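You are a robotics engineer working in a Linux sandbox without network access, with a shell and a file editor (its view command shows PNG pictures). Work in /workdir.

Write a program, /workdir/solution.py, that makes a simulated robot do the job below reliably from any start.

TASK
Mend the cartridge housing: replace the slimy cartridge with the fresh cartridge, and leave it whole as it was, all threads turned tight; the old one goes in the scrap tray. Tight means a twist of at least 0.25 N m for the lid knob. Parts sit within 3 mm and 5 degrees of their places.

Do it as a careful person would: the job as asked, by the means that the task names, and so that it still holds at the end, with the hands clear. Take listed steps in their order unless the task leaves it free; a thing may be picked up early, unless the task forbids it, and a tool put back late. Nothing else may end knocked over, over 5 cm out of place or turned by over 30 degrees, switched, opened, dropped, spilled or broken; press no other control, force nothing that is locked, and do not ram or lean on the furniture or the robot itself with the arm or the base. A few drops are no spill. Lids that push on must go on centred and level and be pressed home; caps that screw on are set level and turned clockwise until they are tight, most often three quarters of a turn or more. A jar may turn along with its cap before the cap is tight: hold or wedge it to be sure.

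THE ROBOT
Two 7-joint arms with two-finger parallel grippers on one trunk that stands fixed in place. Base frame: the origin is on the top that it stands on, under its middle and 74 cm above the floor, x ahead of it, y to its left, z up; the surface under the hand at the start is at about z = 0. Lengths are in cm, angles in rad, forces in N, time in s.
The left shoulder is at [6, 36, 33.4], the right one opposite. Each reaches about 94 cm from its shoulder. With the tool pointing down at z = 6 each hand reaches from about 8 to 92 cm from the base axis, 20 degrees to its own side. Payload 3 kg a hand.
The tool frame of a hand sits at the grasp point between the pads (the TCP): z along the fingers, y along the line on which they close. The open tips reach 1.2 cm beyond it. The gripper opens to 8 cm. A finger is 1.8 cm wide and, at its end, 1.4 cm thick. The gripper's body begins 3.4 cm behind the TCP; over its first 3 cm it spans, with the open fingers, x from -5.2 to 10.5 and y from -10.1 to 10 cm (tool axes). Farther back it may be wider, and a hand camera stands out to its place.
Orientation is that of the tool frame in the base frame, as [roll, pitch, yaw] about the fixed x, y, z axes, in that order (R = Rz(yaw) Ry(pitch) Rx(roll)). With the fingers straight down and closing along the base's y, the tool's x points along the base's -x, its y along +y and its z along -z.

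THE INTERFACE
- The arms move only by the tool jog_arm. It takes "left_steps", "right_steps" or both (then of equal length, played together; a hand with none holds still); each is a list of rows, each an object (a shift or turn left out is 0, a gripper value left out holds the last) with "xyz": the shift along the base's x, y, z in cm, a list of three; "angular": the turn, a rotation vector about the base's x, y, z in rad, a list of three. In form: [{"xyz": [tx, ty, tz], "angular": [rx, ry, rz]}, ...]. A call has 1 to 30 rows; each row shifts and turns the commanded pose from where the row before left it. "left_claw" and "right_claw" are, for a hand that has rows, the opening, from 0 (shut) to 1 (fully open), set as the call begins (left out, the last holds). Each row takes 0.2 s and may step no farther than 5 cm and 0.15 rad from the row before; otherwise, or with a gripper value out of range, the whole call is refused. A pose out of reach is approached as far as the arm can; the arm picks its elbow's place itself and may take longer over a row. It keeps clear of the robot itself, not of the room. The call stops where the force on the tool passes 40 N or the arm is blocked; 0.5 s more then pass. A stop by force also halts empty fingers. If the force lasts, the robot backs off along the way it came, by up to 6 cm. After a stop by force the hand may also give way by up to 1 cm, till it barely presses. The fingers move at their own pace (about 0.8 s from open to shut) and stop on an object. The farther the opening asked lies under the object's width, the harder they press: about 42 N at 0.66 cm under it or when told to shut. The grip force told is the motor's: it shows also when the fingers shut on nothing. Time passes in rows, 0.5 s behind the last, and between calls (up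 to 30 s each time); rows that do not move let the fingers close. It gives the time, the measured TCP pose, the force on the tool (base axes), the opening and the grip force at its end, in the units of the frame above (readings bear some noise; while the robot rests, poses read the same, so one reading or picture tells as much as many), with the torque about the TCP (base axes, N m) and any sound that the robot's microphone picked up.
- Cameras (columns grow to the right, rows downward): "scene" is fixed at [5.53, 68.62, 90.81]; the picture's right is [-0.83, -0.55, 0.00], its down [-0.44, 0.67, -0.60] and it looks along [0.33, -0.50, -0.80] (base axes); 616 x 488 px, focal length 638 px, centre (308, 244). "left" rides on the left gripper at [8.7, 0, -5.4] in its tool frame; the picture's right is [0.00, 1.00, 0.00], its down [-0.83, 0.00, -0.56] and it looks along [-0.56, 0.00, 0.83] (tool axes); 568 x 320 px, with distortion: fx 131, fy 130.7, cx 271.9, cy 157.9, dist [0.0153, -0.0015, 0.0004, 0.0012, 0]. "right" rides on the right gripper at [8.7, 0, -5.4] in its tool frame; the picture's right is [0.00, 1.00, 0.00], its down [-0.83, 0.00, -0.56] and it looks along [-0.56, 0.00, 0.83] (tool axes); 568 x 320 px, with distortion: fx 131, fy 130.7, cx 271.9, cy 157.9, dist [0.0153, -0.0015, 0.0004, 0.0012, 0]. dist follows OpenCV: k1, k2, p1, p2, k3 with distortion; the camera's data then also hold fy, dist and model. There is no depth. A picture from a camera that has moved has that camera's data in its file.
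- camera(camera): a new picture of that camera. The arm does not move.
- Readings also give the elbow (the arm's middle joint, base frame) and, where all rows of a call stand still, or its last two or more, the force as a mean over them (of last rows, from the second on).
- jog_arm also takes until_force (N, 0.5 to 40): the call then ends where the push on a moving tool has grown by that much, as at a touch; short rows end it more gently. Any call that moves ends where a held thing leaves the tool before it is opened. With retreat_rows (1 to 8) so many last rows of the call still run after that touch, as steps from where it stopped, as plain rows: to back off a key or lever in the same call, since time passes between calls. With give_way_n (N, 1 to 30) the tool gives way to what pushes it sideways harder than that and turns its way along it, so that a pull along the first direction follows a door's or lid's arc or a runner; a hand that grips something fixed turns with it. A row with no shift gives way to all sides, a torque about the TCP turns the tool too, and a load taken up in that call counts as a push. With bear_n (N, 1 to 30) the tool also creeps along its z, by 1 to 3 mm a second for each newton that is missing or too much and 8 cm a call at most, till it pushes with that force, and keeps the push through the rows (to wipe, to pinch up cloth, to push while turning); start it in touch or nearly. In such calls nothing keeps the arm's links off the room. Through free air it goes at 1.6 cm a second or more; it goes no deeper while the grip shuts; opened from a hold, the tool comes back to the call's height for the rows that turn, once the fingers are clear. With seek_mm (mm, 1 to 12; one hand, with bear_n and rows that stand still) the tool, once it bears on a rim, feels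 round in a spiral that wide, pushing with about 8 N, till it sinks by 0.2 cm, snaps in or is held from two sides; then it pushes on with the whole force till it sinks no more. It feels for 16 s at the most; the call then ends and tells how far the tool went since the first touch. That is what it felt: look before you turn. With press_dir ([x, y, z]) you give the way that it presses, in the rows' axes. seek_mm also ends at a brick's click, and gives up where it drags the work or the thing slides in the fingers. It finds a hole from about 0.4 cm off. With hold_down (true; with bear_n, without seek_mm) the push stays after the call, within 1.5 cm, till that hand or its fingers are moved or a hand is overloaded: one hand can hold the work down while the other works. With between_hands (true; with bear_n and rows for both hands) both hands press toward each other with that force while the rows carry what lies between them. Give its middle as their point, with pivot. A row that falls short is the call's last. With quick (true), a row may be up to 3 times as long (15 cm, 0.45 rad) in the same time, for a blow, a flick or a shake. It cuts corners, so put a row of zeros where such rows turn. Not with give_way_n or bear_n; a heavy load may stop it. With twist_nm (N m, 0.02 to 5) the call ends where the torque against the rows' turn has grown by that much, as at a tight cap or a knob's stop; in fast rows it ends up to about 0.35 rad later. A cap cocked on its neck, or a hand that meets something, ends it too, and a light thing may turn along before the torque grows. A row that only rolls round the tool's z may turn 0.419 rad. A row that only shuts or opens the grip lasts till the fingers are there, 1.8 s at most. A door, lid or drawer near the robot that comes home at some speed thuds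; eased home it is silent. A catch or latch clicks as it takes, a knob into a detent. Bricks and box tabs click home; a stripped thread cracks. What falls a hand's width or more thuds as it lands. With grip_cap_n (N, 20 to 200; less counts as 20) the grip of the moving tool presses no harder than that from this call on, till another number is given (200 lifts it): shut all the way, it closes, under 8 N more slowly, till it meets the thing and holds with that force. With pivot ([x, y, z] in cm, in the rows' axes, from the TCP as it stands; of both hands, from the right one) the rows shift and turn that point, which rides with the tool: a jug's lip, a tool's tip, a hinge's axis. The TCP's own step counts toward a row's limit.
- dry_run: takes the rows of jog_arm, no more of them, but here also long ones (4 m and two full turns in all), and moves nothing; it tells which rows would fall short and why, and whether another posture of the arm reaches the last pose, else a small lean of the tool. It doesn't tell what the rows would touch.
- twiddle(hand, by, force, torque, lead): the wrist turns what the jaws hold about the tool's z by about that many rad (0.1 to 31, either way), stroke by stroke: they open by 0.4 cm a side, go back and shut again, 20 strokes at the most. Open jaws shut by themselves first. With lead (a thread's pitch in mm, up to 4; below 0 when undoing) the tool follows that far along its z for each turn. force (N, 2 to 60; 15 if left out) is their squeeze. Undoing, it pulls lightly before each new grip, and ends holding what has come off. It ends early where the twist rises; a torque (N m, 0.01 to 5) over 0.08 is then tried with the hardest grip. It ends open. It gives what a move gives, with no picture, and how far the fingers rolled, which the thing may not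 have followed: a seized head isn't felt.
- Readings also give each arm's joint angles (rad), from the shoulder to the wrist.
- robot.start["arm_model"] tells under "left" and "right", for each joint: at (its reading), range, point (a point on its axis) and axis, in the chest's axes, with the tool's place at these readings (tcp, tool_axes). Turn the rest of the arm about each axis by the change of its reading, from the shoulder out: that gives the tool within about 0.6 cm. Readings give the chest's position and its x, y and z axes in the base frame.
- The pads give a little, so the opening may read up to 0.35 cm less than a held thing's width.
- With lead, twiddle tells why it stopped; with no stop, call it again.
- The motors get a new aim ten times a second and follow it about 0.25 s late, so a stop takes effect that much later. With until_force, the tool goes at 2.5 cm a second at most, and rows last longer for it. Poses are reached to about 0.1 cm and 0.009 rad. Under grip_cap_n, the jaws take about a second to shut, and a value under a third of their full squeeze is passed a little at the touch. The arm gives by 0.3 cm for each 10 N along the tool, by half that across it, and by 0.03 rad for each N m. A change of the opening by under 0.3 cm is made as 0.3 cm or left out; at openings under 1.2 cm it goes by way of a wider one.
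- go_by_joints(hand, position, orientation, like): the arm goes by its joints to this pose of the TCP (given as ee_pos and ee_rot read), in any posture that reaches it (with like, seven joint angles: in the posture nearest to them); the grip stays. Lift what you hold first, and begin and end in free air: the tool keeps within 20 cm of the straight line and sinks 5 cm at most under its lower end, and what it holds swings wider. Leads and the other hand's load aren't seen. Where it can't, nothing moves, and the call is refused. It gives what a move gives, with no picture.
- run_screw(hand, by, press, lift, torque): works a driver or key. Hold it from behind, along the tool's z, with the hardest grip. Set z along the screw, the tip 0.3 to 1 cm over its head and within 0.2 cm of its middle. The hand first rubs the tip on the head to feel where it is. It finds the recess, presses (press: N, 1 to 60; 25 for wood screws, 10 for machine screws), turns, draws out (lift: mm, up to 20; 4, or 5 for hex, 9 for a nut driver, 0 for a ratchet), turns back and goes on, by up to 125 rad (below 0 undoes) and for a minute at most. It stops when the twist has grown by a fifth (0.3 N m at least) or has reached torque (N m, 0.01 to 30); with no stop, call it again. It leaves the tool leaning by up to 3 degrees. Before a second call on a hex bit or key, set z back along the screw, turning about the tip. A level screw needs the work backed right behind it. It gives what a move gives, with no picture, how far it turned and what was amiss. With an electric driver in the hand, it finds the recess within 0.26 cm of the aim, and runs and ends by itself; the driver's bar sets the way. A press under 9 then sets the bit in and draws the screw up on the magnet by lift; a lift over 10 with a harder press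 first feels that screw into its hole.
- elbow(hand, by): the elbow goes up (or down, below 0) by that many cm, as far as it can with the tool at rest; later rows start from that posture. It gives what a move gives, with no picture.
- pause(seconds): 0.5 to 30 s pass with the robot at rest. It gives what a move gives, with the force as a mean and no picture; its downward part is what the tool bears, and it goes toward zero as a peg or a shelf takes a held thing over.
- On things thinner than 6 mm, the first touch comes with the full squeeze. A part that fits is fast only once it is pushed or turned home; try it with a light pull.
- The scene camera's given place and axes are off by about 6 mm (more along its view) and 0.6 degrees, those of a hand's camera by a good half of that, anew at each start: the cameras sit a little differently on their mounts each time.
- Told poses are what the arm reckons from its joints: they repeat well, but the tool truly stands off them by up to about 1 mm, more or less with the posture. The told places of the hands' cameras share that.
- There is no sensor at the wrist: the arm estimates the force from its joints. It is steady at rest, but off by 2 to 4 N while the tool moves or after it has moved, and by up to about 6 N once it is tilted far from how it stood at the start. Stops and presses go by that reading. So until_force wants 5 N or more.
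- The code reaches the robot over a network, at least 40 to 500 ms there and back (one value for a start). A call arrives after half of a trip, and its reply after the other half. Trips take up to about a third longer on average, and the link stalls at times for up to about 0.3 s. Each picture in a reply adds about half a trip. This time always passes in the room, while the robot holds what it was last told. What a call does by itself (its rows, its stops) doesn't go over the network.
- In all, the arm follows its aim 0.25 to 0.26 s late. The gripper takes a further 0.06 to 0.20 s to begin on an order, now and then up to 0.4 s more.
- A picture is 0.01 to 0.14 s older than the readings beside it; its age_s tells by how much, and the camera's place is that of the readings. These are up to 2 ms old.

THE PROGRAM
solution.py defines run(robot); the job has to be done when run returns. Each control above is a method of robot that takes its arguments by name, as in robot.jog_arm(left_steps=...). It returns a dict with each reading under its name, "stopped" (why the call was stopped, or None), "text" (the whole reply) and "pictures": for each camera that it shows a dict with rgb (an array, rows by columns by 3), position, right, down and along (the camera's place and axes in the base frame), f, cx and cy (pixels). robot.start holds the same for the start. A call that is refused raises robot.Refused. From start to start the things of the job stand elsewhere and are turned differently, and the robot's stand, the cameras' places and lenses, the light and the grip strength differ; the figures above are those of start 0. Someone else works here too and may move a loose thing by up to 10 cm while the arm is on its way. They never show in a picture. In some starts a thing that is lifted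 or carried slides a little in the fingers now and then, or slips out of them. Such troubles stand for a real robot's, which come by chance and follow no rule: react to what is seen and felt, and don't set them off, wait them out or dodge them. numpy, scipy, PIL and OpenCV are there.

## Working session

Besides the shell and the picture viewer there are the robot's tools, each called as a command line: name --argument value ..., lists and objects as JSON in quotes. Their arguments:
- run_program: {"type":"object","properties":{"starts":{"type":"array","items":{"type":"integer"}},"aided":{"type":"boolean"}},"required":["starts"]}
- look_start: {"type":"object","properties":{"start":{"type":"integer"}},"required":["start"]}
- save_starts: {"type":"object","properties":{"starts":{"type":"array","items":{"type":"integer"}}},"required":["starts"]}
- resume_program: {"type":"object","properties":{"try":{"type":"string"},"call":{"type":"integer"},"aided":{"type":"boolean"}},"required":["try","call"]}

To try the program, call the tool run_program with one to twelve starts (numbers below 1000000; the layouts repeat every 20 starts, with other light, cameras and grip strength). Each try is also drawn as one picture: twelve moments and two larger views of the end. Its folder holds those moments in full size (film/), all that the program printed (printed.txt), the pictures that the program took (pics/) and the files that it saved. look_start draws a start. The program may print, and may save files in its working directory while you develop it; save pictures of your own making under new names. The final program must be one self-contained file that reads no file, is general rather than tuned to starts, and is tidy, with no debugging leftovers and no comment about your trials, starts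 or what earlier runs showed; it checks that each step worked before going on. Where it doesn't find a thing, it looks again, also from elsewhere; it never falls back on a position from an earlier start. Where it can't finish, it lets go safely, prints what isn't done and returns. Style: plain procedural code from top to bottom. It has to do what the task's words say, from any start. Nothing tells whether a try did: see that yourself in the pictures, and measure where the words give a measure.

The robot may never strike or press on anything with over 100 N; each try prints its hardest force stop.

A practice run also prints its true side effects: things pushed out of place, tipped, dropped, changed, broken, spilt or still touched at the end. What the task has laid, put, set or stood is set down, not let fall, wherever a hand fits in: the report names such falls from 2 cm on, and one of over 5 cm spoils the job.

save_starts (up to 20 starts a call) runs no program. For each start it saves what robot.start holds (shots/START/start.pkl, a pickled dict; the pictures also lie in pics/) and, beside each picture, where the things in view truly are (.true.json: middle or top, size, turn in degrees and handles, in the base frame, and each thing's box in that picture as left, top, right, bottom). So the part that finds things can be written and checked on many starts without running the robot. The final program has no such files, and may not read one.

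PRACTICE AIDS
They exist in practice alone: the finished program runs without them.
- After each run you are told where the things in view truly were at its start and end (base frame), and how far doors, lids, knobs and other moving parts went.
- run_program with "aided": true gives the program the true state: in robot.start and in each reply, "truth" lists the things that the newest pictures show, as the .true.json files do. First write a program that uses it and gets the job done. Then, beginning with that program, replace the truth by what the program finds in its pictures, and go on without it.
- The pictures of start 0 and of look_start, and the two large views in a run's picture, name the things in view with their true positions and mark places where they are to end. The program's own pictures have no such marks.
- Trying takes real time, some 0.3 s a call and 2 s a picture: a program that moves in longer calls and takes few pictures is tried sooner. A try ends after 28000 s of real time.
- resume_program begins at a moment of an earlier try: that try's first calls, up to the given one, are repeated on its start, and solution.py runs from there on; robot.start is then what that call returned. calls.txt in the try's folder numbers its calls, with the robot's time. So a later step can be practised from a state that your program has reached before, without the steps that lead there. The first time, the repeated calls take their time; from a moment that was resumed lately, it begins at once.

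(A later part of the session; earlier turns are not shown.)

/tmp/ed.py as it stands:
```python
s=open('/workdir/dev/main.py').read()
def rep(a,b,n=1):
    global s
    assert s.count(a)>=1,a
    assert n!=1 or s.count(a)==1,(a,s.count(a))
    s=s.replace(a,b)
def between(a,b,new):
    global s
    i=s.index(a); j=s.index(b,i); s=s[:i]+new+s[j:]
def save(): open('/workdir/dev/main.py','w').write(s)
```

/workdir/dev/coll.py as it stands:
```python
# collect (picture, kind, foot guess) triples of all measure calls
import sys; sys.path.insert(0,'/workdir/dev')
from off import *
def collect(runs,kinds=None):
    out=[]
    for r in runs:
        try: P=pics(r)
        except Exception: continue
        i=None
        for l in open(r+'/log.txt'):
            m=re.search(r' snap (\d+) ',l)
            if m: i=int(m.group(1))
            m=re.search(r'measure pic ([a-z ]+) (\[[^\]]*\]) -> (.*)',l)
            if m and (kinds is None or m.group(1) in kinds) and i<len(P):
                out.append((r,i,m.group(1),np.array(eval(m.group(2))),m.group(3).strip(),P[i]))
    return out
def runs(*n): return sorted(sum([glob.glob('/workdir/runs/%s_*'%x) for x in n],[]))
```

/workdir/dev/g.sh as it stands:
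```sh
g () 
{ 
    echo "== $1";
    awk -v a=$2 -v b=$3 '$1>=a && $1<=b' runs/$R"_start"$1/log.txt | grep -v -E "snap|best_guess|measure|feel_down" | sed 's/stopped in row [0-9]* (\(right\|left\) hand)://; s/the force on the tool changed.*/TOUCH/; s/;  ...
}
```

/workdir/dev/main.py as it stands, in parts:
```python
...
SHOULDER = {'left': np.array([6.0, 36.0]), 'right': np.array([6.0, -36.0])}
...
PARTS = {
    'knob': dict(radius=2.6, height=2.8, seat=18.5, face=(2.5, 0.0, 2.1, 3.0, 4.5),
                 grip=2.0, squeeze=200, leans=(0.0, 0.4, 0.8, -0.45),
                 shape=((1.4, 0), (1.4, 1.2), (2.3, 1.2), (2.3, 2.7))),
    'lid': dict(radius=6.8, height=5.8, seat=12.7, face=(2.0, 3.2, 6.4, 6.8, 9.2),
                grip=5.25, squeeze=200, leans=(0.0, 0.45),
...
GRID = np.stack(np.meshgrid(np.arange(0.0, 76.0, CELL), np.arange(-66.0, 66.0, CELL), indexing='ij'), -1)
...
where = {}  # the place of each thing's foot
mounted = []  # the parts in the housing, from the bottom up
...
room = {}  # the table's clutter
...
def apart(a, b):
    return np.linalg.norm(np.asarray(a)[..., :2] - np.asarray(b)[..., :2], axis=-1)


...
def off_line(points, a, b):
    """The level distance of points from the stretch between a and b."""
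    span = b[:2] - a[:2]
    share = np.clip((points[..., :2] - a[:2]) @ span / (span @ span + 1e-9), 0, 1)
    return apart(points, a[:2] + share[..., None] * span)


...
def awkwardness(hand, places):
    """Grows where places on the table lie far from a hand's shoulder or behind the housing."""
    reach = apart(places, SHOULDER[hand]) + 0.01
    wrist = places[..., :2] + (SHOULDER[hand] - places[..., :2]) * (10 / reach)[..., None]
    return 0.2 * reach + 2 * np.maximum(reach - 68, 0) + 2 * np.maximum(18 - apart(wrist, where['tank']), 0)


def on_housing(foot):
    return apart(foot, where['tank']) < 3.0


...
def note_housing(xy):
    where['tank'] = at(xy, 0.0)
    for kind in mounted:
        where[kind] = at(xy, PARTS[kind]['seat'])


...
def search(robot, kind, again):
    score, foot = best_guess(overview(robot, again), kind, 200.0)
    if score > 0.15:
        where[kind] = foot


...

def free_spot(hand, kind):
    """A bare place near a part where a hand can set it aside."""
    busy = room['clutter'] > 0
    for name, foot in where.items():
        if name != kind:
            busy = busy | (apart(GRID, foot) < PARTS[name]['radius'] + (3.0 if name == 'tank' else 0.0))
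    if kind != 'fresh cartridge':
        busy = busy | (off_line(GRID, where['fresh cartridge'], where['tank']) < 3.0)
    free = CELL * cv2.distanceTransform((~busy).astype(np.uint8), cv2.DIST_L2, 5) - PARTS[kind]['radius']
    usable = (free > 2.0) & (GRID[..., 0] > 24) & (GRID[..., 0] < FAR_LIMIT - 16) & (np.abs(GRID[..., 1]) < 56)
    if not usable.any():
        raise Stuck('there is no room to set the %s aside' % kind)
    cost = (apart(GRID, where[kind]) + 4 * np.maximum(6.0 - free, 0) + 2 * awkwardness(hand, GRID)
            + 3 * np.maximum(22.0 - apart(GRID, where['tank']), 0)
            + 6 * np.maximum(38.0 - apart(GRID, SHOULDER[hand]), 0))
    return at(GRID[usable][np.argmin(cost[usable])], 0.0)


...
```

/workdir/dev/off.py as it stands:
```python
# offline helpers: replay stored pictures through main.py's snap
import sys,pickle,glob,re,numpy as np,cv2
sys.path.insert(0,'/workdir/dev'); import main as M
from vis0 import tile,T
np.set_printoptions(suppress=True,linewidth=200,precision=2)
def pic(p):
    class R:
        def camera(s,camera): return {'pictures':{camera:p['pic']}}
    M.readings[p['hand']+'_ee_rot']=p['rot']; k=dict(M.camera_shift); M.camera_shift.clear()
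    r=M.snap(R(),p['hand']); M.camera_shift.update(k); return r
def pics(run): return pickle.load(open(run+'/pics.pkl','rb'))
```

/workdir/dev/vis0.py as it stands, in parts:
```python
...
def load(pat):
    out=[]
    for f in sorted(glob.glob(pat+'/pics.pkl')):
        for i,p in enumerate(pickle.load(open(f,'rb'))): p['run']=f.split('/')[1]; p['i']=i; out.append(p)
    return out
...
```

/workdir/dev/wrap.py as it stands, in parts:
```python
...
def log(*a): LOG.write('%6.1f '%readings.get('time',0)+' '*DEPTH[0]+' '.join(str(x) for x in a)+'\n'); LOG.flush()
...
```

run_program --starts '[123,135,136,137,138,139,140,141,142,143,144,145]'

```text
start 123: the program ran to its end; ended at 648 s after 205 calls; force stops 0; side effects: none; picture: runs/041_start123/film.png
truly, at the start (base frame, cm): fresh cartridge middle [28.9, -19.4, 6.3], turned -129.0 degrees; housing lid middle [25.0, 5.0, 15.6], turned -90.0 degrees; lid knob middle [25.0, 5.0, 19.9], turned -90.0 degrees; scrap top [24.9, 33.4, 0.4], turned -105.0 degrees; leaflet middle [48.6, 28.9, 13.3], turned -90.0 degrees
truly, at the end (base frame, cm): housing lid middle [25.1, 4.7, 15.6], turned -93.0 degrees; lid knob middle [25.0, 4.8, 19.9], turned -5.0 degrees; slimy cartridge middle [25.1, 33.4, 6.7], turned -150.0 degrees; scrap top [24.9, 33.4, 0.4], turned -105.0 degrees
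t230 set_down lid failed, holds False, at [26.06, 3.53, 26.75], 1.9 from the housing
Done: the fresh cartridge is in, the knob is tight and the old cartridge is in the tray.
end t648

start 135: the program ran to its end; ended at 616 s after 185 calls; force stops 0; side effects: none; picture: runs/041_start135/film.png
truly, at the start (base frame, cm): fresh cartridge middle [20.0, -26.5, 6.3], turned -61.0 degrees; housing lid middle [30.0, 0.0, 15.6], turned -90.0 degrees; lid knob middle [30.0, 0.0, 19.9], turned -90.0 degrees; scrap top [25.0, 28.8, 0.4], turned -95.0 degrees; leaflet middle [57.1, 26.1, 13.3], turned -103.0 degrees
truly, at the end (base frame, cm): fresh cartridge middle [29.9, -0.2, 8.3], turned -61.0 degrees; housing lid middle [29.9, -0.2, 15.6], turned -91.0 degrees; lid knob middle [29.9, -0.1, 19.9], turned -134.0 degrees; slimy cartridge middle [25.1, 28.8, 6.7], turned -90.0 degrees; scrap top [25.0, 28.8, 0.4], turned -95.0 degrees
Done: the fresh cartridge is in, the knob is tight and the old cartridge is in the tray.
end t616

start 136: the program ran to its end; ended at 626 s after 192 calls; force stops 0; side effects: none; picture: runs/041_start136/film.png
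truly, at the start (base frame, cm): fresh cartridge middle [24.6, -24.4, 6.3], turned -40.0 degrees; housing lid middle [20.0, 0.0, 15.6], turned -90.0 degrees; lid knob middle [20.0, 0.0, 19.9], turned -90.0 degrees; scrap top [20.8, 29.6, 0.4], turned -89.0 degrees; leaflet middle [50.0, 22.5, 13.3], turned -96.0 degrees
truly, at the end (base frame, cm): housing lid middle [20.1, -0.1, 15.6], turned -90.0 degrees; lid knob middle [20.0, 0.0, 19.9], turned -31.0 degrees; slimy cartridge middle [20.8, 29.6, 6.7], turned -90.0 degrees; scrap top [20.8, 29.6, 0.4], turned -89.0 degrees
Done: the fresh cartridge is in, the knob is tight and the old cartridge is in the tray.
end t626

start 137: the program ran to its end; ended at 609 s after 187 calls; force stops 0; side effects: none; picture: runs/041_start137/film.png
truly, at the start (base frame, cm): fresh cartridge middle [29.0, -24.5, 6.3], turned -56.0 degrees; housing lid middle [35.0, 5.0, 15.6], turned -90.0 degrees; lid knob middle [35.0, 5.0, 19.9], turned -90.0 degrees; scrap top [33.8, 29.5, 0.4], turned -73.0 degrees; leaflet middle [60.7, 26.7, 13.3], turned -81.0 degrees
truly, at the end (base frame, cm): fresh cartridge middle [34.9, 5.0, 8.3], turned -56.0 degrees; housing lid middle [34.9, 5.0, 15.6], turned -87.0 degrees; lid knob middle [35.0, 5.0, 19.9], turned 168.0 degrees; slimy cartridge middle [34.0, 29.5, 6.7], turned -122.0 degrees; scrap top [33.8, 29.5, 0.4], turned -73.0 degrees
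Done: the fresh cartridge is in, the knob is tight and the old cartridge is in the tray.
end t609

start 138: the program ran to its end; ended at 808 s after 278 calls; force stops 0; side effects: none; picture: runs/041_start138/film.png
truly, at the start (base frame, cm): fresh cartridge middle [24.0, -28.6, 6.3], turned -33.0 degrees; housing lid middle [25.0, -5.0, 15.6], turned -90.0 degrees; lid knob middle [25.0, -5.0, 19.9], turned -90.0 degrees; scrap top [29.2, 21.5, 0.4], turned -85.0 degrees; leaflet middle [54.1, 24.1, 13.3], turned -79.0 degrees
truly, at the end (base frame, cm): fresh cartridge middle [24.9, -5.1, 8.3], turned -31.0 degrees; housing lid middle [25.1, -5.1, 15.6], turned -91.0 degrees; lid knob middle [25.0, -5.1, 19.9], turned -131.0 degrees; slimy cartridge middle [29.3, 21.5, 6.7], turned -90.0 degrees; scrap top [29.2, 21.5, 0.4], turned -85.0 degrees
t186 set_down knob failed, holds False, at [40.57, -20.19, 23.56], 21.7 from the housing
t243 study knob tilt 53 true None
t328 study knob tilt 53 true None
t507 set_down fresh cartridge failed, holds False, at [24.21, -28.61, 21.23], 23.6 from the housing
Done: the fresh cartridge is in, the knob is tight and the old cartridge is in the tray.
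end t808

start 139: the program ran to its end; ended at 765 s after 257 calls; force stops 0; side effects: none; picture: runs/041_start139/film.png
truly, at the start (base frame, cm): fresh cartridge middle [37.0, -20.5, 6.3], turned 164.0 degrees; housing lid middle [25.0, 0.0, 15.6], turned -90.0 degrees; lid knob middle [25.0, 0.0, 19.9], turned -90.0 degrees; scrap top [23.0, 27.3, 0.4], turned -73.0 degrees; leaflet middle [50.8, 20.3, 13.3], turned -103.0 degrees
truly, at the end (base frame, cm): housing lid middle [25.1, -0.2, 15.6], turned -91.0 degrees; lid knob middle [25.0, -0.1, 19.9], turned 116.0 degrees; slimy cartridge middle [23.1, 27.2, 6.7], turned -90.0 degrees; scrap top [23.0, 27.3, 0.4], turned -73.0 degrees
t258 set_down lid failed, holds False, at [44.06, -37.23, 15.94], 41.7 from the housing
t364 set_down fresh cartridge failed, holds False, at [37.11, -20.73, 21.28], 23.9 from the housing
t393 set_down fresh cartridge failed, holds False, at [37.39, -21.06, 26.02], 24.3 from the housing
t522 set_down knob failed, holds False, at [31.57, -3.44, 28.96], 7.2 from the housing
Done: the fresh cartridge is in, the knob is tight and the old cartridge is in the tray.
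end t765

start 140: the program ran to its end; ended at 658 s after 195 calls; force stops 0; side effects: none; picture: runs/041_start140/film.png
truly, at the start (base frame, cm): fresh cartridge middle [24.7, -15.5, 6.3], turned 170.0 degrees; housing lid middle [35.0, 10.0, 15.6], turned -90.0 degrees; lid knob middle [35.0, 10.0, 19.9], turned -90.0 degrees; scrap top [37.7, 37.7, 0.4], turned -98.0 degrees; leaflet middle [60.5, 34.2, 13.3], turned -85.0 degrees; scrap tray middle [37.7, 37.7, 1.5], turned -98.0 degrees
truly, at the end (base frame, cm): housing lid middle [35.0, 10.0, 15.6], turned -90.0 degrees; lid knob middle [35.0, 9.9, 19.9], turned -137.0 degrees; slimy cartridge middle [37.8, 37.5, 6.7], turned -150.0 degrees; scrap top [37.8, 37.7, 0.4], turned -98.0 degrees
Done: the fresh cartridge is in, the knob is tight and the old cartridge is in the tray.
end t658

start 141: the program ran to its end; ended at 685 s after 209 calls; force stops 0; side effects: none; picture: runs/041_start141/film.png
truly, at the start (base frame, cm): fresh cartridge middle [42.3, -32.7, 6.3], turned -35.0 degrees; housing lid middle [35.0, 0.0, 15.6], turned -90.0 degrees; lid knob middle [35.0, 0.0, 19.9], turned -90.0 degrees; scrap top [30.9, 29.1, 0.4], turned -72.0 degrees; leaflet middle [59.2, 17.7, 13.3], turned -84.0 degrees
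truly, at the end (base frame, cm): housing lid middle [35.0, 0.1, 15.6], turned -89.0 degrees; lid knob middle [35.0, 0.0, 19.9], turned -147.0 degrees; slimy cartridge middle [30.9, 29.1, 6.7], turned -90.0 degrees; scrap top [30.9, 29.1, 0.4], turned -72.0 degrees
Done: the fresh cartridge is in, the knob is tight and the old cartridge is in the tray.
end t685

start 142: the program ran to its end; ended at 680 s after 190 calls; force stops 0; side effects: none; picture: runs/041_start142/film.png
truly, at the start (base frame, cm): fresh cartridge middle [29.5, -30.2, 6.3], turned -85.0 degrees; housing lid middle [35.0, 0.0, 15.6], turned -90.0 degrees; lid knob middle [35.0, 0.0, 19.9], turned -90.0 degrees; scrap top [34.3, 28.6, 0.4], turned -71.0 degrees; leaflet middle [67.6, 23.0, 13.3], turned -84.0 degrees
truly, at the end (base frame, cm): fresh cartridge middle [35.0, 0.0, 8.3], turned -87.0 degrees; housing lid middle [34.9, -0.1, 15.6], turned -91.0 degrees; lid knob middle [34.9, 0.0, 19.9], turned 153.0 degrees; slimy cartridge middle [34.3, 28.6, 6.7], turned -90.0 degrees; scrap top [34.3, 28.6, 0.4], turned -71.0 degrees
t231 set_down lid failed, holds False, at [55.52, -10.7, 23.39], 23.1 from the housing
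Done: the fresh cartridge is in, the knob is tight and the old cartridge is in the tray.
end t680

start 143: the program ran to its end; ended at 685 s after 190 calls; force stops 0; side effects: none; picture: runs/041_start143/film.png
truly, at the start (base frame, cm): fresh cartridge middle [28.9, -19.4, 6.3], turned -129.0 degrees; housing lid middle [25.0, 5.0, 15.6], turned -90.0 degrees; lid knob middle [25.0, 5.0, 19.9], turned -90.0 degrees; scrap top [24.9, 33.4, 0.4], turned -105.0 degrees; leaflet middle [48.6, 28.9, 13.3], turned -90.0 degrees
truly, at the end (base frame, cm): housing lid middle [24.9, 5.0, 15.6], turned -90.0 degrees; lid knob middle [25.0, 4.9, 19.9], turned -4.0 degrees; slimy cartridge middle [25.1, 33.4, 6.7], turned -135.0 degrees; scrap top [24.9, 33.4, 0.4], turned -105.0 degrees
Done: the fresh cartridge is in, the knob is tight and the old cartridge is in the tray.
end t685

start 144: the program ran to its end; ended at 661 s after 190 calls; force stops 0; side effects: none; picture: runs/041_start144/film.png
truly, at the start (base frame, cm): fresh cartridge middle [13.4, -12.9, 6.3], turned 24.0 degrees; housing lid middle [30.0, 5.0, 15.6], turned -90.0 degrees; lid knob middle [30.0, 5.0, 19.9], turned -90.0 degrees; scrap top [29.7, 32.2, 0.4], turned -66.0 degrees; leaflet middle [53.7, 21.5, 13.3], turned -96.0 degrees
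truly, at the end (base frame, cm): fresh cartridge middle [30.1, 4.9, 8.3], turned 39.0 degrees; housing lid middle [30.1, 5.0, 15.6], turned -89.0 degrees; lid knob middle [30.0, 4.9, 19.9], turned 169.0 degrees; slimy cartridge middle [29.8, 32.1, 6.7], turned -105.0 degrees; scrap top [29.7, 32.2, 0.4], turned -66.0 degrees
Done: the fresh cartridge is in, the knob is tight and the old cartridge is in the tray.
end t661

start 145: the program ran to its end; ended at 635 s after 191 calls; force stops 0; side effects: none; picture: runs/041_start145/film.png
truly, at the start (base frame, cm): fresh cartridge middle [34.5, -32.9, 6.3], turned -110.0 degrees; housing lid middle [25.0, -10.0, 15.6], turned -90.0 degrees; lid knob middle [25.0, -10.0, 19.9], turned -90.0 degrees; leaflet middle [52.4, 25.3, 13.3], turned -101.0 degrees
truly, at the end (base frame, cm): housing lid middle [24.7, -10.1, 15.6], turned -93.0 degrees; lid knob middle [24.8, -10.1, 19.9], turned -141.0 degrees; slimy cartridge middle [25.1, 19.9, 6.7], turned -125.0 degrees; scrap top [25.0, 19.9, 0.4], turned -92.0 degrees
t242 set_down lid failed, holds False, at [51.06, -10.2, 7.06], 26.2 from the housing
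Done: the fresh cartridge is in, the knob is tight and the old cartridge is in the tray.
end t635
```

View /workdir/runs/041_start145/film.png

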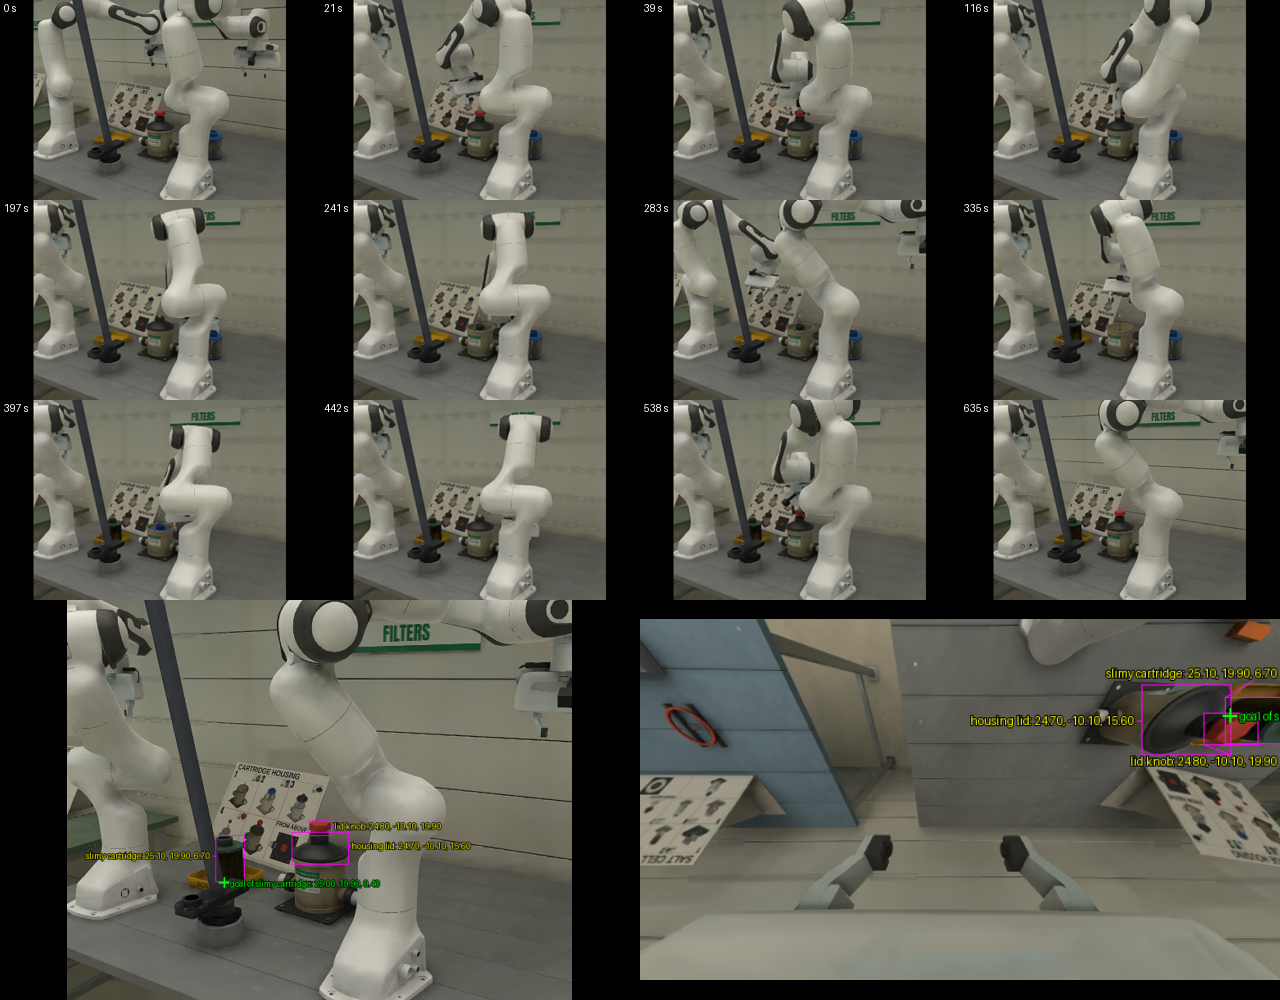

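```bash
cd /workdir; for s in 145 123; do echo == $s; grep -E "find ->|calibrate ->|surround ->|turn_knob|pick ->|set_down ->" runs/041_start$s/log.txt | sed 's/stopped in row.*//; s/j56 \[[^]]*\]//' | cut -c1-170; done; ls runs/041_start145/film
```

```text
== 145
  28.1   calibrate -> None [-0.23, 0.03, -0.32]
  31.0  find -> True where [24.86, -10.03, 18.5]
  38.1    surround -> True at ([24.86, -9.97, 20.45],0.52,-0.00)  gap 7.22 F [-0.9, -0.9, -0.2]  
 181.4    turn_knob  right -1 -> it has come off its thread and is still held at ([25.0, -10.06, 21.27],4.94,0.00)  gap 4.37 F [-1.6, -0.3, -1.4] it has come off its thre
 183.3   pick -> True at ([25.0, -10.06, 21.26],4.94,0.00)  gap 4.37 F [-1.5, -0.3, -1.4]  
 200.8   set_down -> True at ([43.02, -22.47, 1.77],3.37,-0.00)  gap 4.37 F [2.0, -0.9, -0.5] 
 214.5  find -> True where [42.91, -22.52, 0.0]
 218.5  find -> True where [24.89, -10.03, 12.7]
 226.2    surround -> True at ([24.87, -9.99, 17.95],1.05,0.00)  gap 7.14 F [-0.7, 0.7, -1.4]  
 228.4   pick -> True at ([24.9, -10.04, 17.95],1.05,0.00)  gap 4.37 F [-0.7, -1.6, 0.1]  
 242.5   set_down -> False at ([51.06, -10.2, 7.06],1.05,0.00)  gap 0.0 F [-0.1, 0.6, -0.5] 
 254.7  find -> True where [50.93, -10.13, 0.0]
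 279.4   calibrate -> None [-0.08, 0.08, 0.17]
 283.1  find -> True where [25.08, 19.94, 0.0]
 286.9  find -> True where [24.91, -9.95, 2.0]
 294.9    surround -> True at ([25.03, -10.04, 14.12],-0.52,0.72)  gap 6.4 F [0.6, -0.8, -0.1]  
 297.9   pick -> True at ([25.03, -10.02, 14.21],-0.52,0.72)  gap 4.33 F [-0.1, 0.1, 3.5]  
 314.8   set_down -> True at ([25.15, 19.83, 13.13],-1.04,0.72)  gap 4.29 F [1.4, -1.8, 0.5] 
 320.8  find -> True where [25.06, 19.91, 0.0]
 323.2  find -> True where [25.07, 19.94, 0.4]
 334.7   find -> True where [24.82, -10.07, 0.0]
 340.5   find -> True where [34.32, -33.02, 0.0]
 347.1     surround -> True at ([34.36, -32.98, 12.17],0.27,0.71)  gap 7.22 F [-0.7, 1.2, -1.8]  
 350.6    pick -> True at ([34.36, -32.98, 12.16],0.27,0.71)  gap 4.29 F [-0.6, 1.1, -1.7]  
 369.4    set_down -> True at ([24.94, -9.99, 14.2],0.27,0.71)  gap 4.25 F [0.7, 0.4, -0.1] 
 375.4   find -> True where [24.91, -10.08, 2.0]
 377.6   find -> True where [24.82, -10.05, 0.0]
 386.4   find -> True where [50.93, -10.14, 0.0]
 398.6     surround -> True at ([50.95, -10.05, 5.24],0.79,0.45)  gap 7.18 F [-0.7, 0.8, -0.3]  
 400.8    pick -> True at ([50.95, -10.04, 5.24],0.79,0.45)  gap 4.21 F [-1.0, 0.4, -0.2]  
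 413.3    set_down -> True at ([24.91, -10.0, 17.93],0.79,0.46)  gap 4.21 F [-0.3, -0.3, -1.2] 
 419.5   find -> True where [24.83, -10.05, 12.7]
 421.7   find -> True where [24.8, -10.06, 12.7]
 431.2   find -> True where [42.89, -22.52, 0.0]
 442.9     surround -> True at ([42.95, -22.45, 1.93],0.21,0.41)  gap 7.22 F [0.4, 1.6, -0.4]  
 445.1    pick -> True at ([42.96, -22.45, 1.93],0.21,0.41)  gap 4.37 F [0.3, 1.6, -0.3]  
 455.0    set_down -> True at ([24.84, -10.0, 20.92],0.21,0.41)  gap 4.37 F [-0.9, -0.3, -0.8] 
 461.2   find -> True where [24.81, -10.04, 18.97]
 463.4   find -> True where [24.81, -10.04, 18.97]
 471.7   surround -> True at ([24.79, -10.05, 20.94],1.26,0.00)  gap 7.18 F [-0.6, -0.3, -0.4]  
 609.8   turn_knob  right 1 -> the twist at the wrist rose to the torque asked for at ([24.9, -9.99, 20.5],1.78,-0.01)  gap 6.71 F [-1.2, -1.2, -2.2] the twist at the wri
 628.4   find -> True where [24.7, -10.11, 18.5]
== 123
  24.5   calibrate -> None [-0.06, -0.13, -0.59]
  27.0  find -> True where [25.09, 5.07, 18.5]
  35.3    surround -> True at ([25.11, 5.09, 20.53],1.58,-0.00)  gap 7.2 F [-0.5, -0.1, 0.8]  
 181.0    turn_knob  right -1 -> it has come off its thread and is still held at ([25.01, 5.0, 21.34],4.44,-0.00)  gap 4.38 F [0.5, -0.2, 0.2] it has come off its thread 
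 182.8   pick -> True at ([25.01, 5.0, 21.33],4.44,-0.00)  gap 4.37 F [0.3, -0.2, 0.3]  
 199.7   set_down -> True at ([40.02, -11.16, 1.85],3.13,-0.01)  gap 4.37 F [-1.3, -1.5, 0.9] 
 214.1  find -> True where [40.0, -11.06, 0.0]
 218.2  find -> True where [25.01, 5.06, 12.7]
 225.5    surround -> True at ([25.05, 5.03, 17.89],1.05,0.00)  gap 7.18 F [0.9, -1.3, 0.7]  
 227.8   pick -> True at ([25.05, 5.03, 17.89],1.05,0.00)  gap 4.38 F [1.1, -1.4, 0.9]  
 229.5   set_down -> False at ([26.06, 3.53, 26.75],1.05,-0.01)  gap 0.86 F [1.5, 0.0, 1.7] 
 238.8  find -> True where [25.08, 4.96, 12.7]
 246.2    surround -> True at ([25.1, 4.98, 18.04],1.04,-0.01)  gap 7.2 F [-0.8, 1.0, 2.1]  
 248.6   pick -> True at ([25.1, 4.98, 18.03],1.04,-0.01)  gap 4.38 F [-0.8, 0.8, 2.1]  
 266.1   set_down -> True at ([45.52, -25.41, 5.32],1.04,-0.01)  gap 4.38 F [-0.5, -1.0, 1.4] 
 275.8  find -> True where [45.5, -25.46, 0.0]
 293.2   calibrate -> None [0.1, -0.07, -0.19]
 298.3  find -> True where [25.05, 33.37, 0.0]
 303.7  find -> True where [25.04, 4.95, 2.0]
 311.6    surround -> True at ([25.15, 4.91, 14.12],-0.26,0.72)  gap 6.44 F [-1.3, 0.6, 0.2]  
 314.2   pick -> True at ([25.16, 4.92, 14.16],-0.26,0.71)  gap 4.18 F [-1.1, 0.8, 0.5]  
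 331.0   set_down -> True at ([25.14, 33.24, 13.06],-1.31,0.72)  gap 4.18 F [-1.2, -0.2, -2.7] 
 336.9  find -> True where [25.07, 33.39, 0.0]
 339.2  find -> True where [25.15, 33.32, 0.4]
 354.0   find -> True where [25.01, 5.05, 0.0]
 359.7   find -> True where [28.88, -19.36, 0.0]
 366.3     surround -> True at ([29.0, -19.35, 12.17],0.26,0.71)  gap 7.18 F [1.9, 0.8, 2.4]  
 369.1    pick -> True at ([29.01, -19.36, 12.16],0.26,0.71)  gap 4.28 F [2.0, 0.5, 2.6]  
 386.0    set_down -> True at ([25.04, 5.12, 14.11],1.04,0.71)  gap 4.28 F [0.4, 0.3, 2.8] 
 391.9   find -> True where [24.89, 5.04, 2.0]
 394.1   find -> True where [25.01, 5.03, 0.0]
 403.1   find -> True where [45.48, -25.43, 0.0]
 412.7     surround -> True at ([45.52, -25.33, 5.24],1.05,0.45)  gap 7.18 F [0.3, 0.5, 1.7]  
 414.9    pick -> True at ([45.54, -25.35, 5.24],1.05,0.45)  gap 4.38 F [0.3, -0.3, 2.2]  
 432.9    set_down -> True at ([25.2, 5.04, 18.45],1.10,0.45)  gap 4.36 F [-1.4, 1.4, 0.1] 
 438.9   find -> True where [25.1, 4.95, 12.7]
 441.0   find -> True where [25.19, 4.99, 12.7]
 450.5   find -> True where [39.97, -11.06, 0.0]
 462.4     surround -> True at ([40.01, -11.05, 2.05],-0.02,0.39)  gap 7.16 F [1.3, -1.6, 1.0]  
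 464.6    pick -> True at ([40.0, -11.05, 2.03],-0.02,0.39)  gap 4.38 F [1.2, -1.4, 1.1]  
 474.3    set_down -> True at ([25.07, 4.95, 21.04],0.50,0.39)  gap 4.38 F [-3.1, -2.2, 4.8] 
 480.5   find -> True where [25.06, 5.06, 19.0]
 482.6   find -> True where [25.08, 5.06, 18.97]
 490.8   surround -> True at ([25.14, 5.08, 20.95],1.56,0.01)  gap 7.18 F [0.9, -0.5, 1.6]  
 624.2   turn_knob  right 1 -> the twist at the wrist rose to the torque asked for at ([25.01, 4.96, 20.49],2.07,0.01)  gap 6.7 F [0.3, -0.4, 2.4] the twist at the wrist 
 642.0   find -> True where [25.04, 4.88, 18.5]
00_0s.png
01_21s.png
02_39s.png
03_116s.png
04_197s.png
05_241s.png
06_283s.png
07_335s.png
08_397s.png
09_442s.png
10_538s.png
11_635s.png
```

```bash
cd /workdir; for f in runs/0{38,39,40,41}_*/log.txt; do n=$(grep -c -E "(surround|pick|shift|tighten) -> False" $f); m=$(grep -c "set_down -> False" $f); b=$(grep -c -E "best_way.*-> None" $f); [ $n -gt $m -o $b -gt 0 ] && echo $f $n $m $b; done; . dev/g.sh; R=039; g 113 330 420 | grep -v best_way | sed 's/j56 \[[^]]*\]//' | cut -c1-170
```

```text
runs/039_start113/log.txt 2 0 0
runs/039_start121/log.txt 3 0 0
runs/041_start141/log.txt 2 0 0
== 113
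 334.0     surround -> True at ([34.58, -23.39, 12.17],0.26,0.72)  gap 7.3 F [3.6, -0.4, 0.1]  
 337.0    pick -> True at ([34.57, -23.39, 12.16],0.26,0.72)  gap 4.29 F [3.5, 0.2, 0.1]  
 337.0    > set_down  right fresh cartridge [34.94, 4.99, 2.0] -0.72
 352.5       move  right (([35.03, 5.01, 13.15],0.26,0.72)) 0.25 -> False at ([35.06, 5.05, 14.19],0.26,0.72)  gap 4.29 F [3.5, -0.5, 1.2]  TOUCH
 353.7       move  right (([35.03, 5.01, 13.15],0.26,0.72)) 0.25 -> False at ([35.13, 5.04, 14.15],0.26,0.72)  gap 4.29 F [2.8, -0.4, 0.8]  TOUCH
 353.7     lower  right ([35.03, 5.01, 14.15],0.26,0.72) -> 0.00 at ([35.13, 5.04, 14.15],0.26,0.72)  gap 4.29 F [2.8, -0.4, 0.8]  TOUCH
 353.7    set_down -> True at ([35.13, 5.04, 14.15],0.26,0.72)  gap 4.29 F [2.8, -0.4, 0.8]  TOUCH
 357.4   shift -> True 
 357.4   > find  fresh cartridge right
 359.5   find -> True where [34.87, 4.99, 2.0]
 359.5  seat -> None 
 359.5 fit -> None 
 359.5 > fit  lid
 359.5  > seat  lid
 359.5   > find  tank right
 361.4   find -> True where [34.95, 4.98, 0.0]
 361.4   > find  lid None
 369.9   find -> True where [55.71, -3.3, 0.0]
 369.9   > shift  right lid [34.95, 4.98, 12.7]
 369.9    > pick  right lid [0.0, 0.0, 1.0]
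 369.9     > surround  right lid [0.0, 0.0, 1.0]
 379.5     surround -> True at ([55.73, -3.28, 4.88],1.05,0.45)  gap 7.18 F [1.4, 0.4, -0.3]  
 385.8    pick -> False at ([55.87, -3.02, 9.91],1.05,0.45)  gap 6.35 F [0.1, -0.2, -1.0]  
 385.8   shift -> False 
 385.8   > find  lid None
 396.5   find -> True where [62.55, -10.2, 0.0]
 396.5   > find  tank right
 400.5   find -> True where [35.04, 5.03, 0.0]
 400.5   > find  lid None
 409.0   find -> True where [62.54, -10.21, 0.0]
 409.0   > shift  right lid [35.04, 5.03, 12.7]
 409.0    > pick  right lid [0.0, 0.0, 1.0]
 409.0     > surround  right lid [0.0, 0.0, 1.0]
```

```bash
cd /workdir; cat > /tmp/e6.py <<'EOF'
exec(open('/tmp/ed.py').read())
rep("""    span = b[:2] - a[:2]
    share = np.clip((points[..., :2] - a[:2]) @ span / (span @ span + 1e-9), 0, 1)
""","""    span = b[..., :2] - a[:2]
    share = np.clip(((points[..., :2] - a[:2]) * span).sum(-1) / (apart(a, b) ** 2 + 1e-9), 0, 1)
""")
between("def free_spot(","    if kind != 'fresh cartridge':",'''def free_spot(hand, kind):
    """A bare place near a part where a hand can set it aside, if possible without carrying it over others."""
    busy, overhang = room['clutter'] > 0, 0.0
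    for name, foot in where.items():
        if name != kind:
            busy = busy | (apart(GRID, foot) < PARTS[name]['radius'] + (3.0 if name == 'tank' else 0.0))
        if name != kind and not on_housing(foot):
            overhang += np.maximum(PARTS[name]['radius'] + PARTS[kind]['radius'] - off_line(foot, where[kind], GRID), 0)
''')
rep("""    cost = (apart(GRID, where[kind]) + 4 * np.maximum(6.0 - free, 0) + 2 * awkwardness(hand, GRID)
""","""    cost = (apart(GRID, where[kind]) + 4 * np.maximum(6.0 - free, 0) + 2 * awkwardness(hand, GRID) + 2 * overhang
""")
save()
EOF
cp dev/main.py dev/main_v6.py; python3 /tmp/e6.py; cat > /tmp/v16.py <<'EOF'
import sys; sys.path.insert(0,'/workdir/dev')
from coll import *
import main_v6 as O
done=set()
for r in runs('038','039','041'):
    n=int(r.split('start')[1])%20
    if n in done: continue
    st=pickle.load(open(r+'/state.pkl','rb')); log=open(r+'/log.txt').read()
    m=re.search(r'measure pic fresh cartridge (\[[^\]]*\])',log)
    if not m: continue
    done.add(n); out=[]
    for X in (O,M):
        X.room.update(st['room']); X.where.clear(); X.mounted[:]=['old cartridge','lid','knob']; X.note_housing(st['where']['tank'])
        X.where['tray']=st['where']['tray']; X.where['fresh cartridge']=np.array(eval(m.group(1)))
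        k=X.free_spot('right','knob'); X.where['knob']=k; l=X.free_spot('right','lid')
        t=X.where['tank']; f=X.where['fresh cartridge']
        out.append('knob %s (%.0f) lid %s over fresh %.0f knob %.0f reach %.0f'%(k[:2],X.off_line(f,t,k),l[:2],X.off_line(f,t,l),X.off_line(k,t,l),X.apart(l,X.SHOULDER['right'])))
    print(n,t[:2].round(),f[:2].round(),*out,sep=' | ')
EOF
python3 /tmp/v16.py
```

```text
0 | [35. 10.] | [ 24. -16.] | knob [ 38.75 -12.  ] (15) lid [52.75 -5.  ] over fresh 26 knob 14 reach 56 | knob [ 38.75 -12.  ] (15) lid [52.75 -5.  ] over fresh 26 knob 14 reach 56
1 | [35. -0.] | [ 42. -33.] | knob [ 50.5 -16. ] (19) lid [ 41.25 -50.25] over fresh 3 knob 13 reach 38 | knob [ 50.5 -16. ] (19) lid [ 55.75 -27.25] over fresh 14 knob 3 reach 51
2 | [35. -0.] | [ 29. -30.] | knob [ 42.75 -20.75] (17) lid [ 55.   -11.75] over fresh 29 knob 14 reach 55 | knob [ 42.75 -20.75] (17) lid [ 55.   -11.75] over fresh 29 knob 14 reach 55
3 | [25.  5.] | [ 28. -20.] | knob [ 39.5 -11.5] (14) lid [ 45. -26.] over fresh 10 knob 3 reach 40 | knob [ 39.5 -11.5] (14) lid [54.  -6.5] over fresh 21 knob 10 reach 56
4 | [30.  5.] | [ 14. -13.] | knob [ 38.25 -15.5 ] (22) lid [ 53.25 -13.75] over fresh 25 knob 11 reach 52 | knob [ 38.25 -15.5 ] (22) lid [ 53.25 -13.75] over fresh 25 knob 11 reach 52
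5 | [ 25. -10.] | [ 34. -33.] | knob [ 43.   -22.75] (14) lid [ 51.25 -10.  ] over fresh 23 knob 13 reach 52 | knob [ 43.   -22.75] (14) lid [ 51.25 -10.  ] over fresh 23 knob 13 reach 52
6 | [25.  5.] | [ 18. -17.] | knob [ 37.  -13.5] (18) lid [47.   -1.75] over fresh 23 knob 14 reach 53 | knob [ 37.  -13.5] (18) lid [47.   -1.75] over fresh 23 knob 14 reach 53
7 | [35. -5.] | [ 33. -26.] | knob [ 46.25 -24.25] (12) lid [ 45.25 -39.5 ] over fresh 8 knob 5 reach 39 | knob [ 46.25 -24.25] (12) lid [ 55.75 -13.5 ] over fresh 20 knob 14 reach 55
8 | [30.  5.] | [ 18. -21.] | knob [ 38.25 -15.5 ] (21) lid [50.5  -6.25] over fresh 29 knob 14 reach 54 | knob [ 38.25 -15.5 ] (21) lid [50.5  -6.25] over fresh 29 knob 14 reach 54
9 | [ 25. -10.] | [ 24. -38.] | knob [ 42.25 -24.  ] (22) lid [ 52.5 -12.5] over fresh 28 knob 12 reach 52 | knob [ 42.25 -24.  ] (22) lid [ 52.5 -12.5] over fresh 28 knob 12 reach 52
10 | [25. -5.] | [ 38. -24.] | knob [ 46.5 -13. ] (13) lid [50.75  0.25] over fresh 21 knob 12 reach 58 | knob [ 46.5 -13. ] (13) lid [50.75  0.25] over fresh 21 knob 12 reach 58
11 | [25. -0.] | [ 26. -27.] | knob [ 39. -17.] (16) lid [ 43.75 -31.5 ] over fresh 13 knob 3 reach 38 | knob [ 39. -17.] (16) lid [ 53.75 -13.  ] over fresh 24 knob 10 reach 53
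12 | [30. -5.] | [ 13. -21.] | knob [ 42.  -23.5] (23) lid [ 55.75 -17.25] over fresh 24 knob 12 reach 53 | knob [ 42.  -23.5] (23) lid [ 55.75 -17.25] over fresh 24 knob 12 reach 53
13 | [35.  5.] | [ 34. -23.] | knob [ 46. -14.] (15) lid [55.75 -3.  ] over fresh 27 knob 14 reach 60 | knob [ 46. -14.] (15) lid [55.75 -3.  ] over fresh 27 knob 14 reach 60
14 | [30. -5.] | [ 19. -27.] | knob [ 42.   -23.75] (21) lid [ 55.75 -17.  ] over fresh 25 knob 12 reach 53 | knob [ 42.   -23.75] (21) lid [ 55.75 -17.  ] over fresh 25 knob 12 reach 53
15 | [30. -0.] | [ 20. -27.] | knob [ 40.25 -19.5 ] (21) lid [51.5 -8.5] over fresh 28 knob 14 reach 53 | knob [ 40.25 -19.5 ] (21) lid [51.5 -8.5] over fresh 28 knob 14 reach 53
16 | [20.  0.] | [ 24. -24.] | knob [ 37. -14.] (16) lid [ 43.25 -28.25] over fresh 12 knob 4 reach 38 | knob [ 37. -14.] (16) lid [ 52.25 -13.  ] over fresh 21 knob 7 reach 52
17 | [35.  5.] | [ 29. -24.] | knob [ 42.25 -15.75] (16) lid [55.25 -7.5 ] over fresh 28 knob 14 reach 57 | knob [ 42.25 -15.75] (16) lid [55.25 -7.5 ] over fresh 28 knob 14 reach 57
19 | [25. -0.] | [ 37. -20.] | knob [ 44.75 -10.25] (13) lid [ 44.   -36.75] over fresh 1 knob 13 reach 38 | knob [ 44.75 -10.25] (13) lid [ 54.25 -22.5 ] over fresh 9 knob 4 reach 50
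18 | [25. -5.] | [ 24. -28.] | knob [ 40.75 -20.5 ] (18) lid [ 53.25 -11.5 ] over fresh 23 knob 12 reach 53 | knob [ 40.75 -20.5 ] (18) lid [ 53.25 -11.5 ] over fresh 23 knob 12 reach 53
```

```bash
cd /workdir; for f in runs/039_start121 runs/041_start141; do echo == $f; grep -v -E "snap|best_|measure|feel_down" $f/log.txt | grep -B4 -A6 -E "(surround|pick) -> False" | sed 's/j56 \[[^]]*\]//; s/stopped in row.*//' | cut -c1-150; done; cat dev/main.py dev/wrap.py > solution.py; python3 -c "import solution"
```

```text
== runs/039_start121
 444.1    > pick  right knob [0.0, 0.0, 1.0]
 444.1     > surround  right knob [0.0, 0.0, 1.0]
 455.6       move  right (([50.8, -15.58, 2.0],0.68,0.40)) 1.00 -> False at ([50.87, -15.56, 4.21],0.68,0.40)  gap 7.19 F [1.3, 0.0, -2.7] 
 456.8       move  right (([50.8, -15.58, 2.0],0.68,0.40)) 1.00 -> False at ([50.95, -15.61, 4.24],0.68,0.40)  gap 7.19 F [2.1, 0.2, -1.9] 
 456.8     surround -> False at ([50.95, -15.61, 4.24],0.68,0.40)  gap 7.19 F [2.1, 0.2, -1.9] 
 458.5    pick -> False at ([51.06, -15.4, 9.21],0.68,0.40)  gap 7.19 F [1.1, 0.2, -3.3]  
 458.5   shift -> False 
 458.5   > find  knob None
 476.7   find -> True where [46.79, -10.07, 0.0]
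 476.7   > find  lid right
 481.9   find -> True where [34.97, -0.05, 12.7]
 481.9   > find  knob None
== runs/041_start141
 328.1   > shift  right fresh cartridge [34.9, 0.18, 2.0]
 328.1    > pick  right fresh cartridge [0.0, 0.0, 1.0]
 328.1     > surround  right fresh cartridge [0.0, 0.0, 1.0]
 334.3     surround -> True at ([42.42, -32.49, 12.13],0.27,0.71)  gap 7.2 F [0.2, 2.0, 2.3]  
 342.8    pick -> False at ([42.88, -32.34, 17.18],0.26,0.71)  gap 6.38 F [-0.6, 2.9, 0.7]  
 342.8   shift -> False 
 342.8   > find  fresh cartridge None
 347.0   find -> True where [36.68, -32.39, 0.0]
 347.0   > find  tank right
 350.8   find -> True where [34.92, 0.18, 0.0]
 350.8   > find  fresh cartridge None
```

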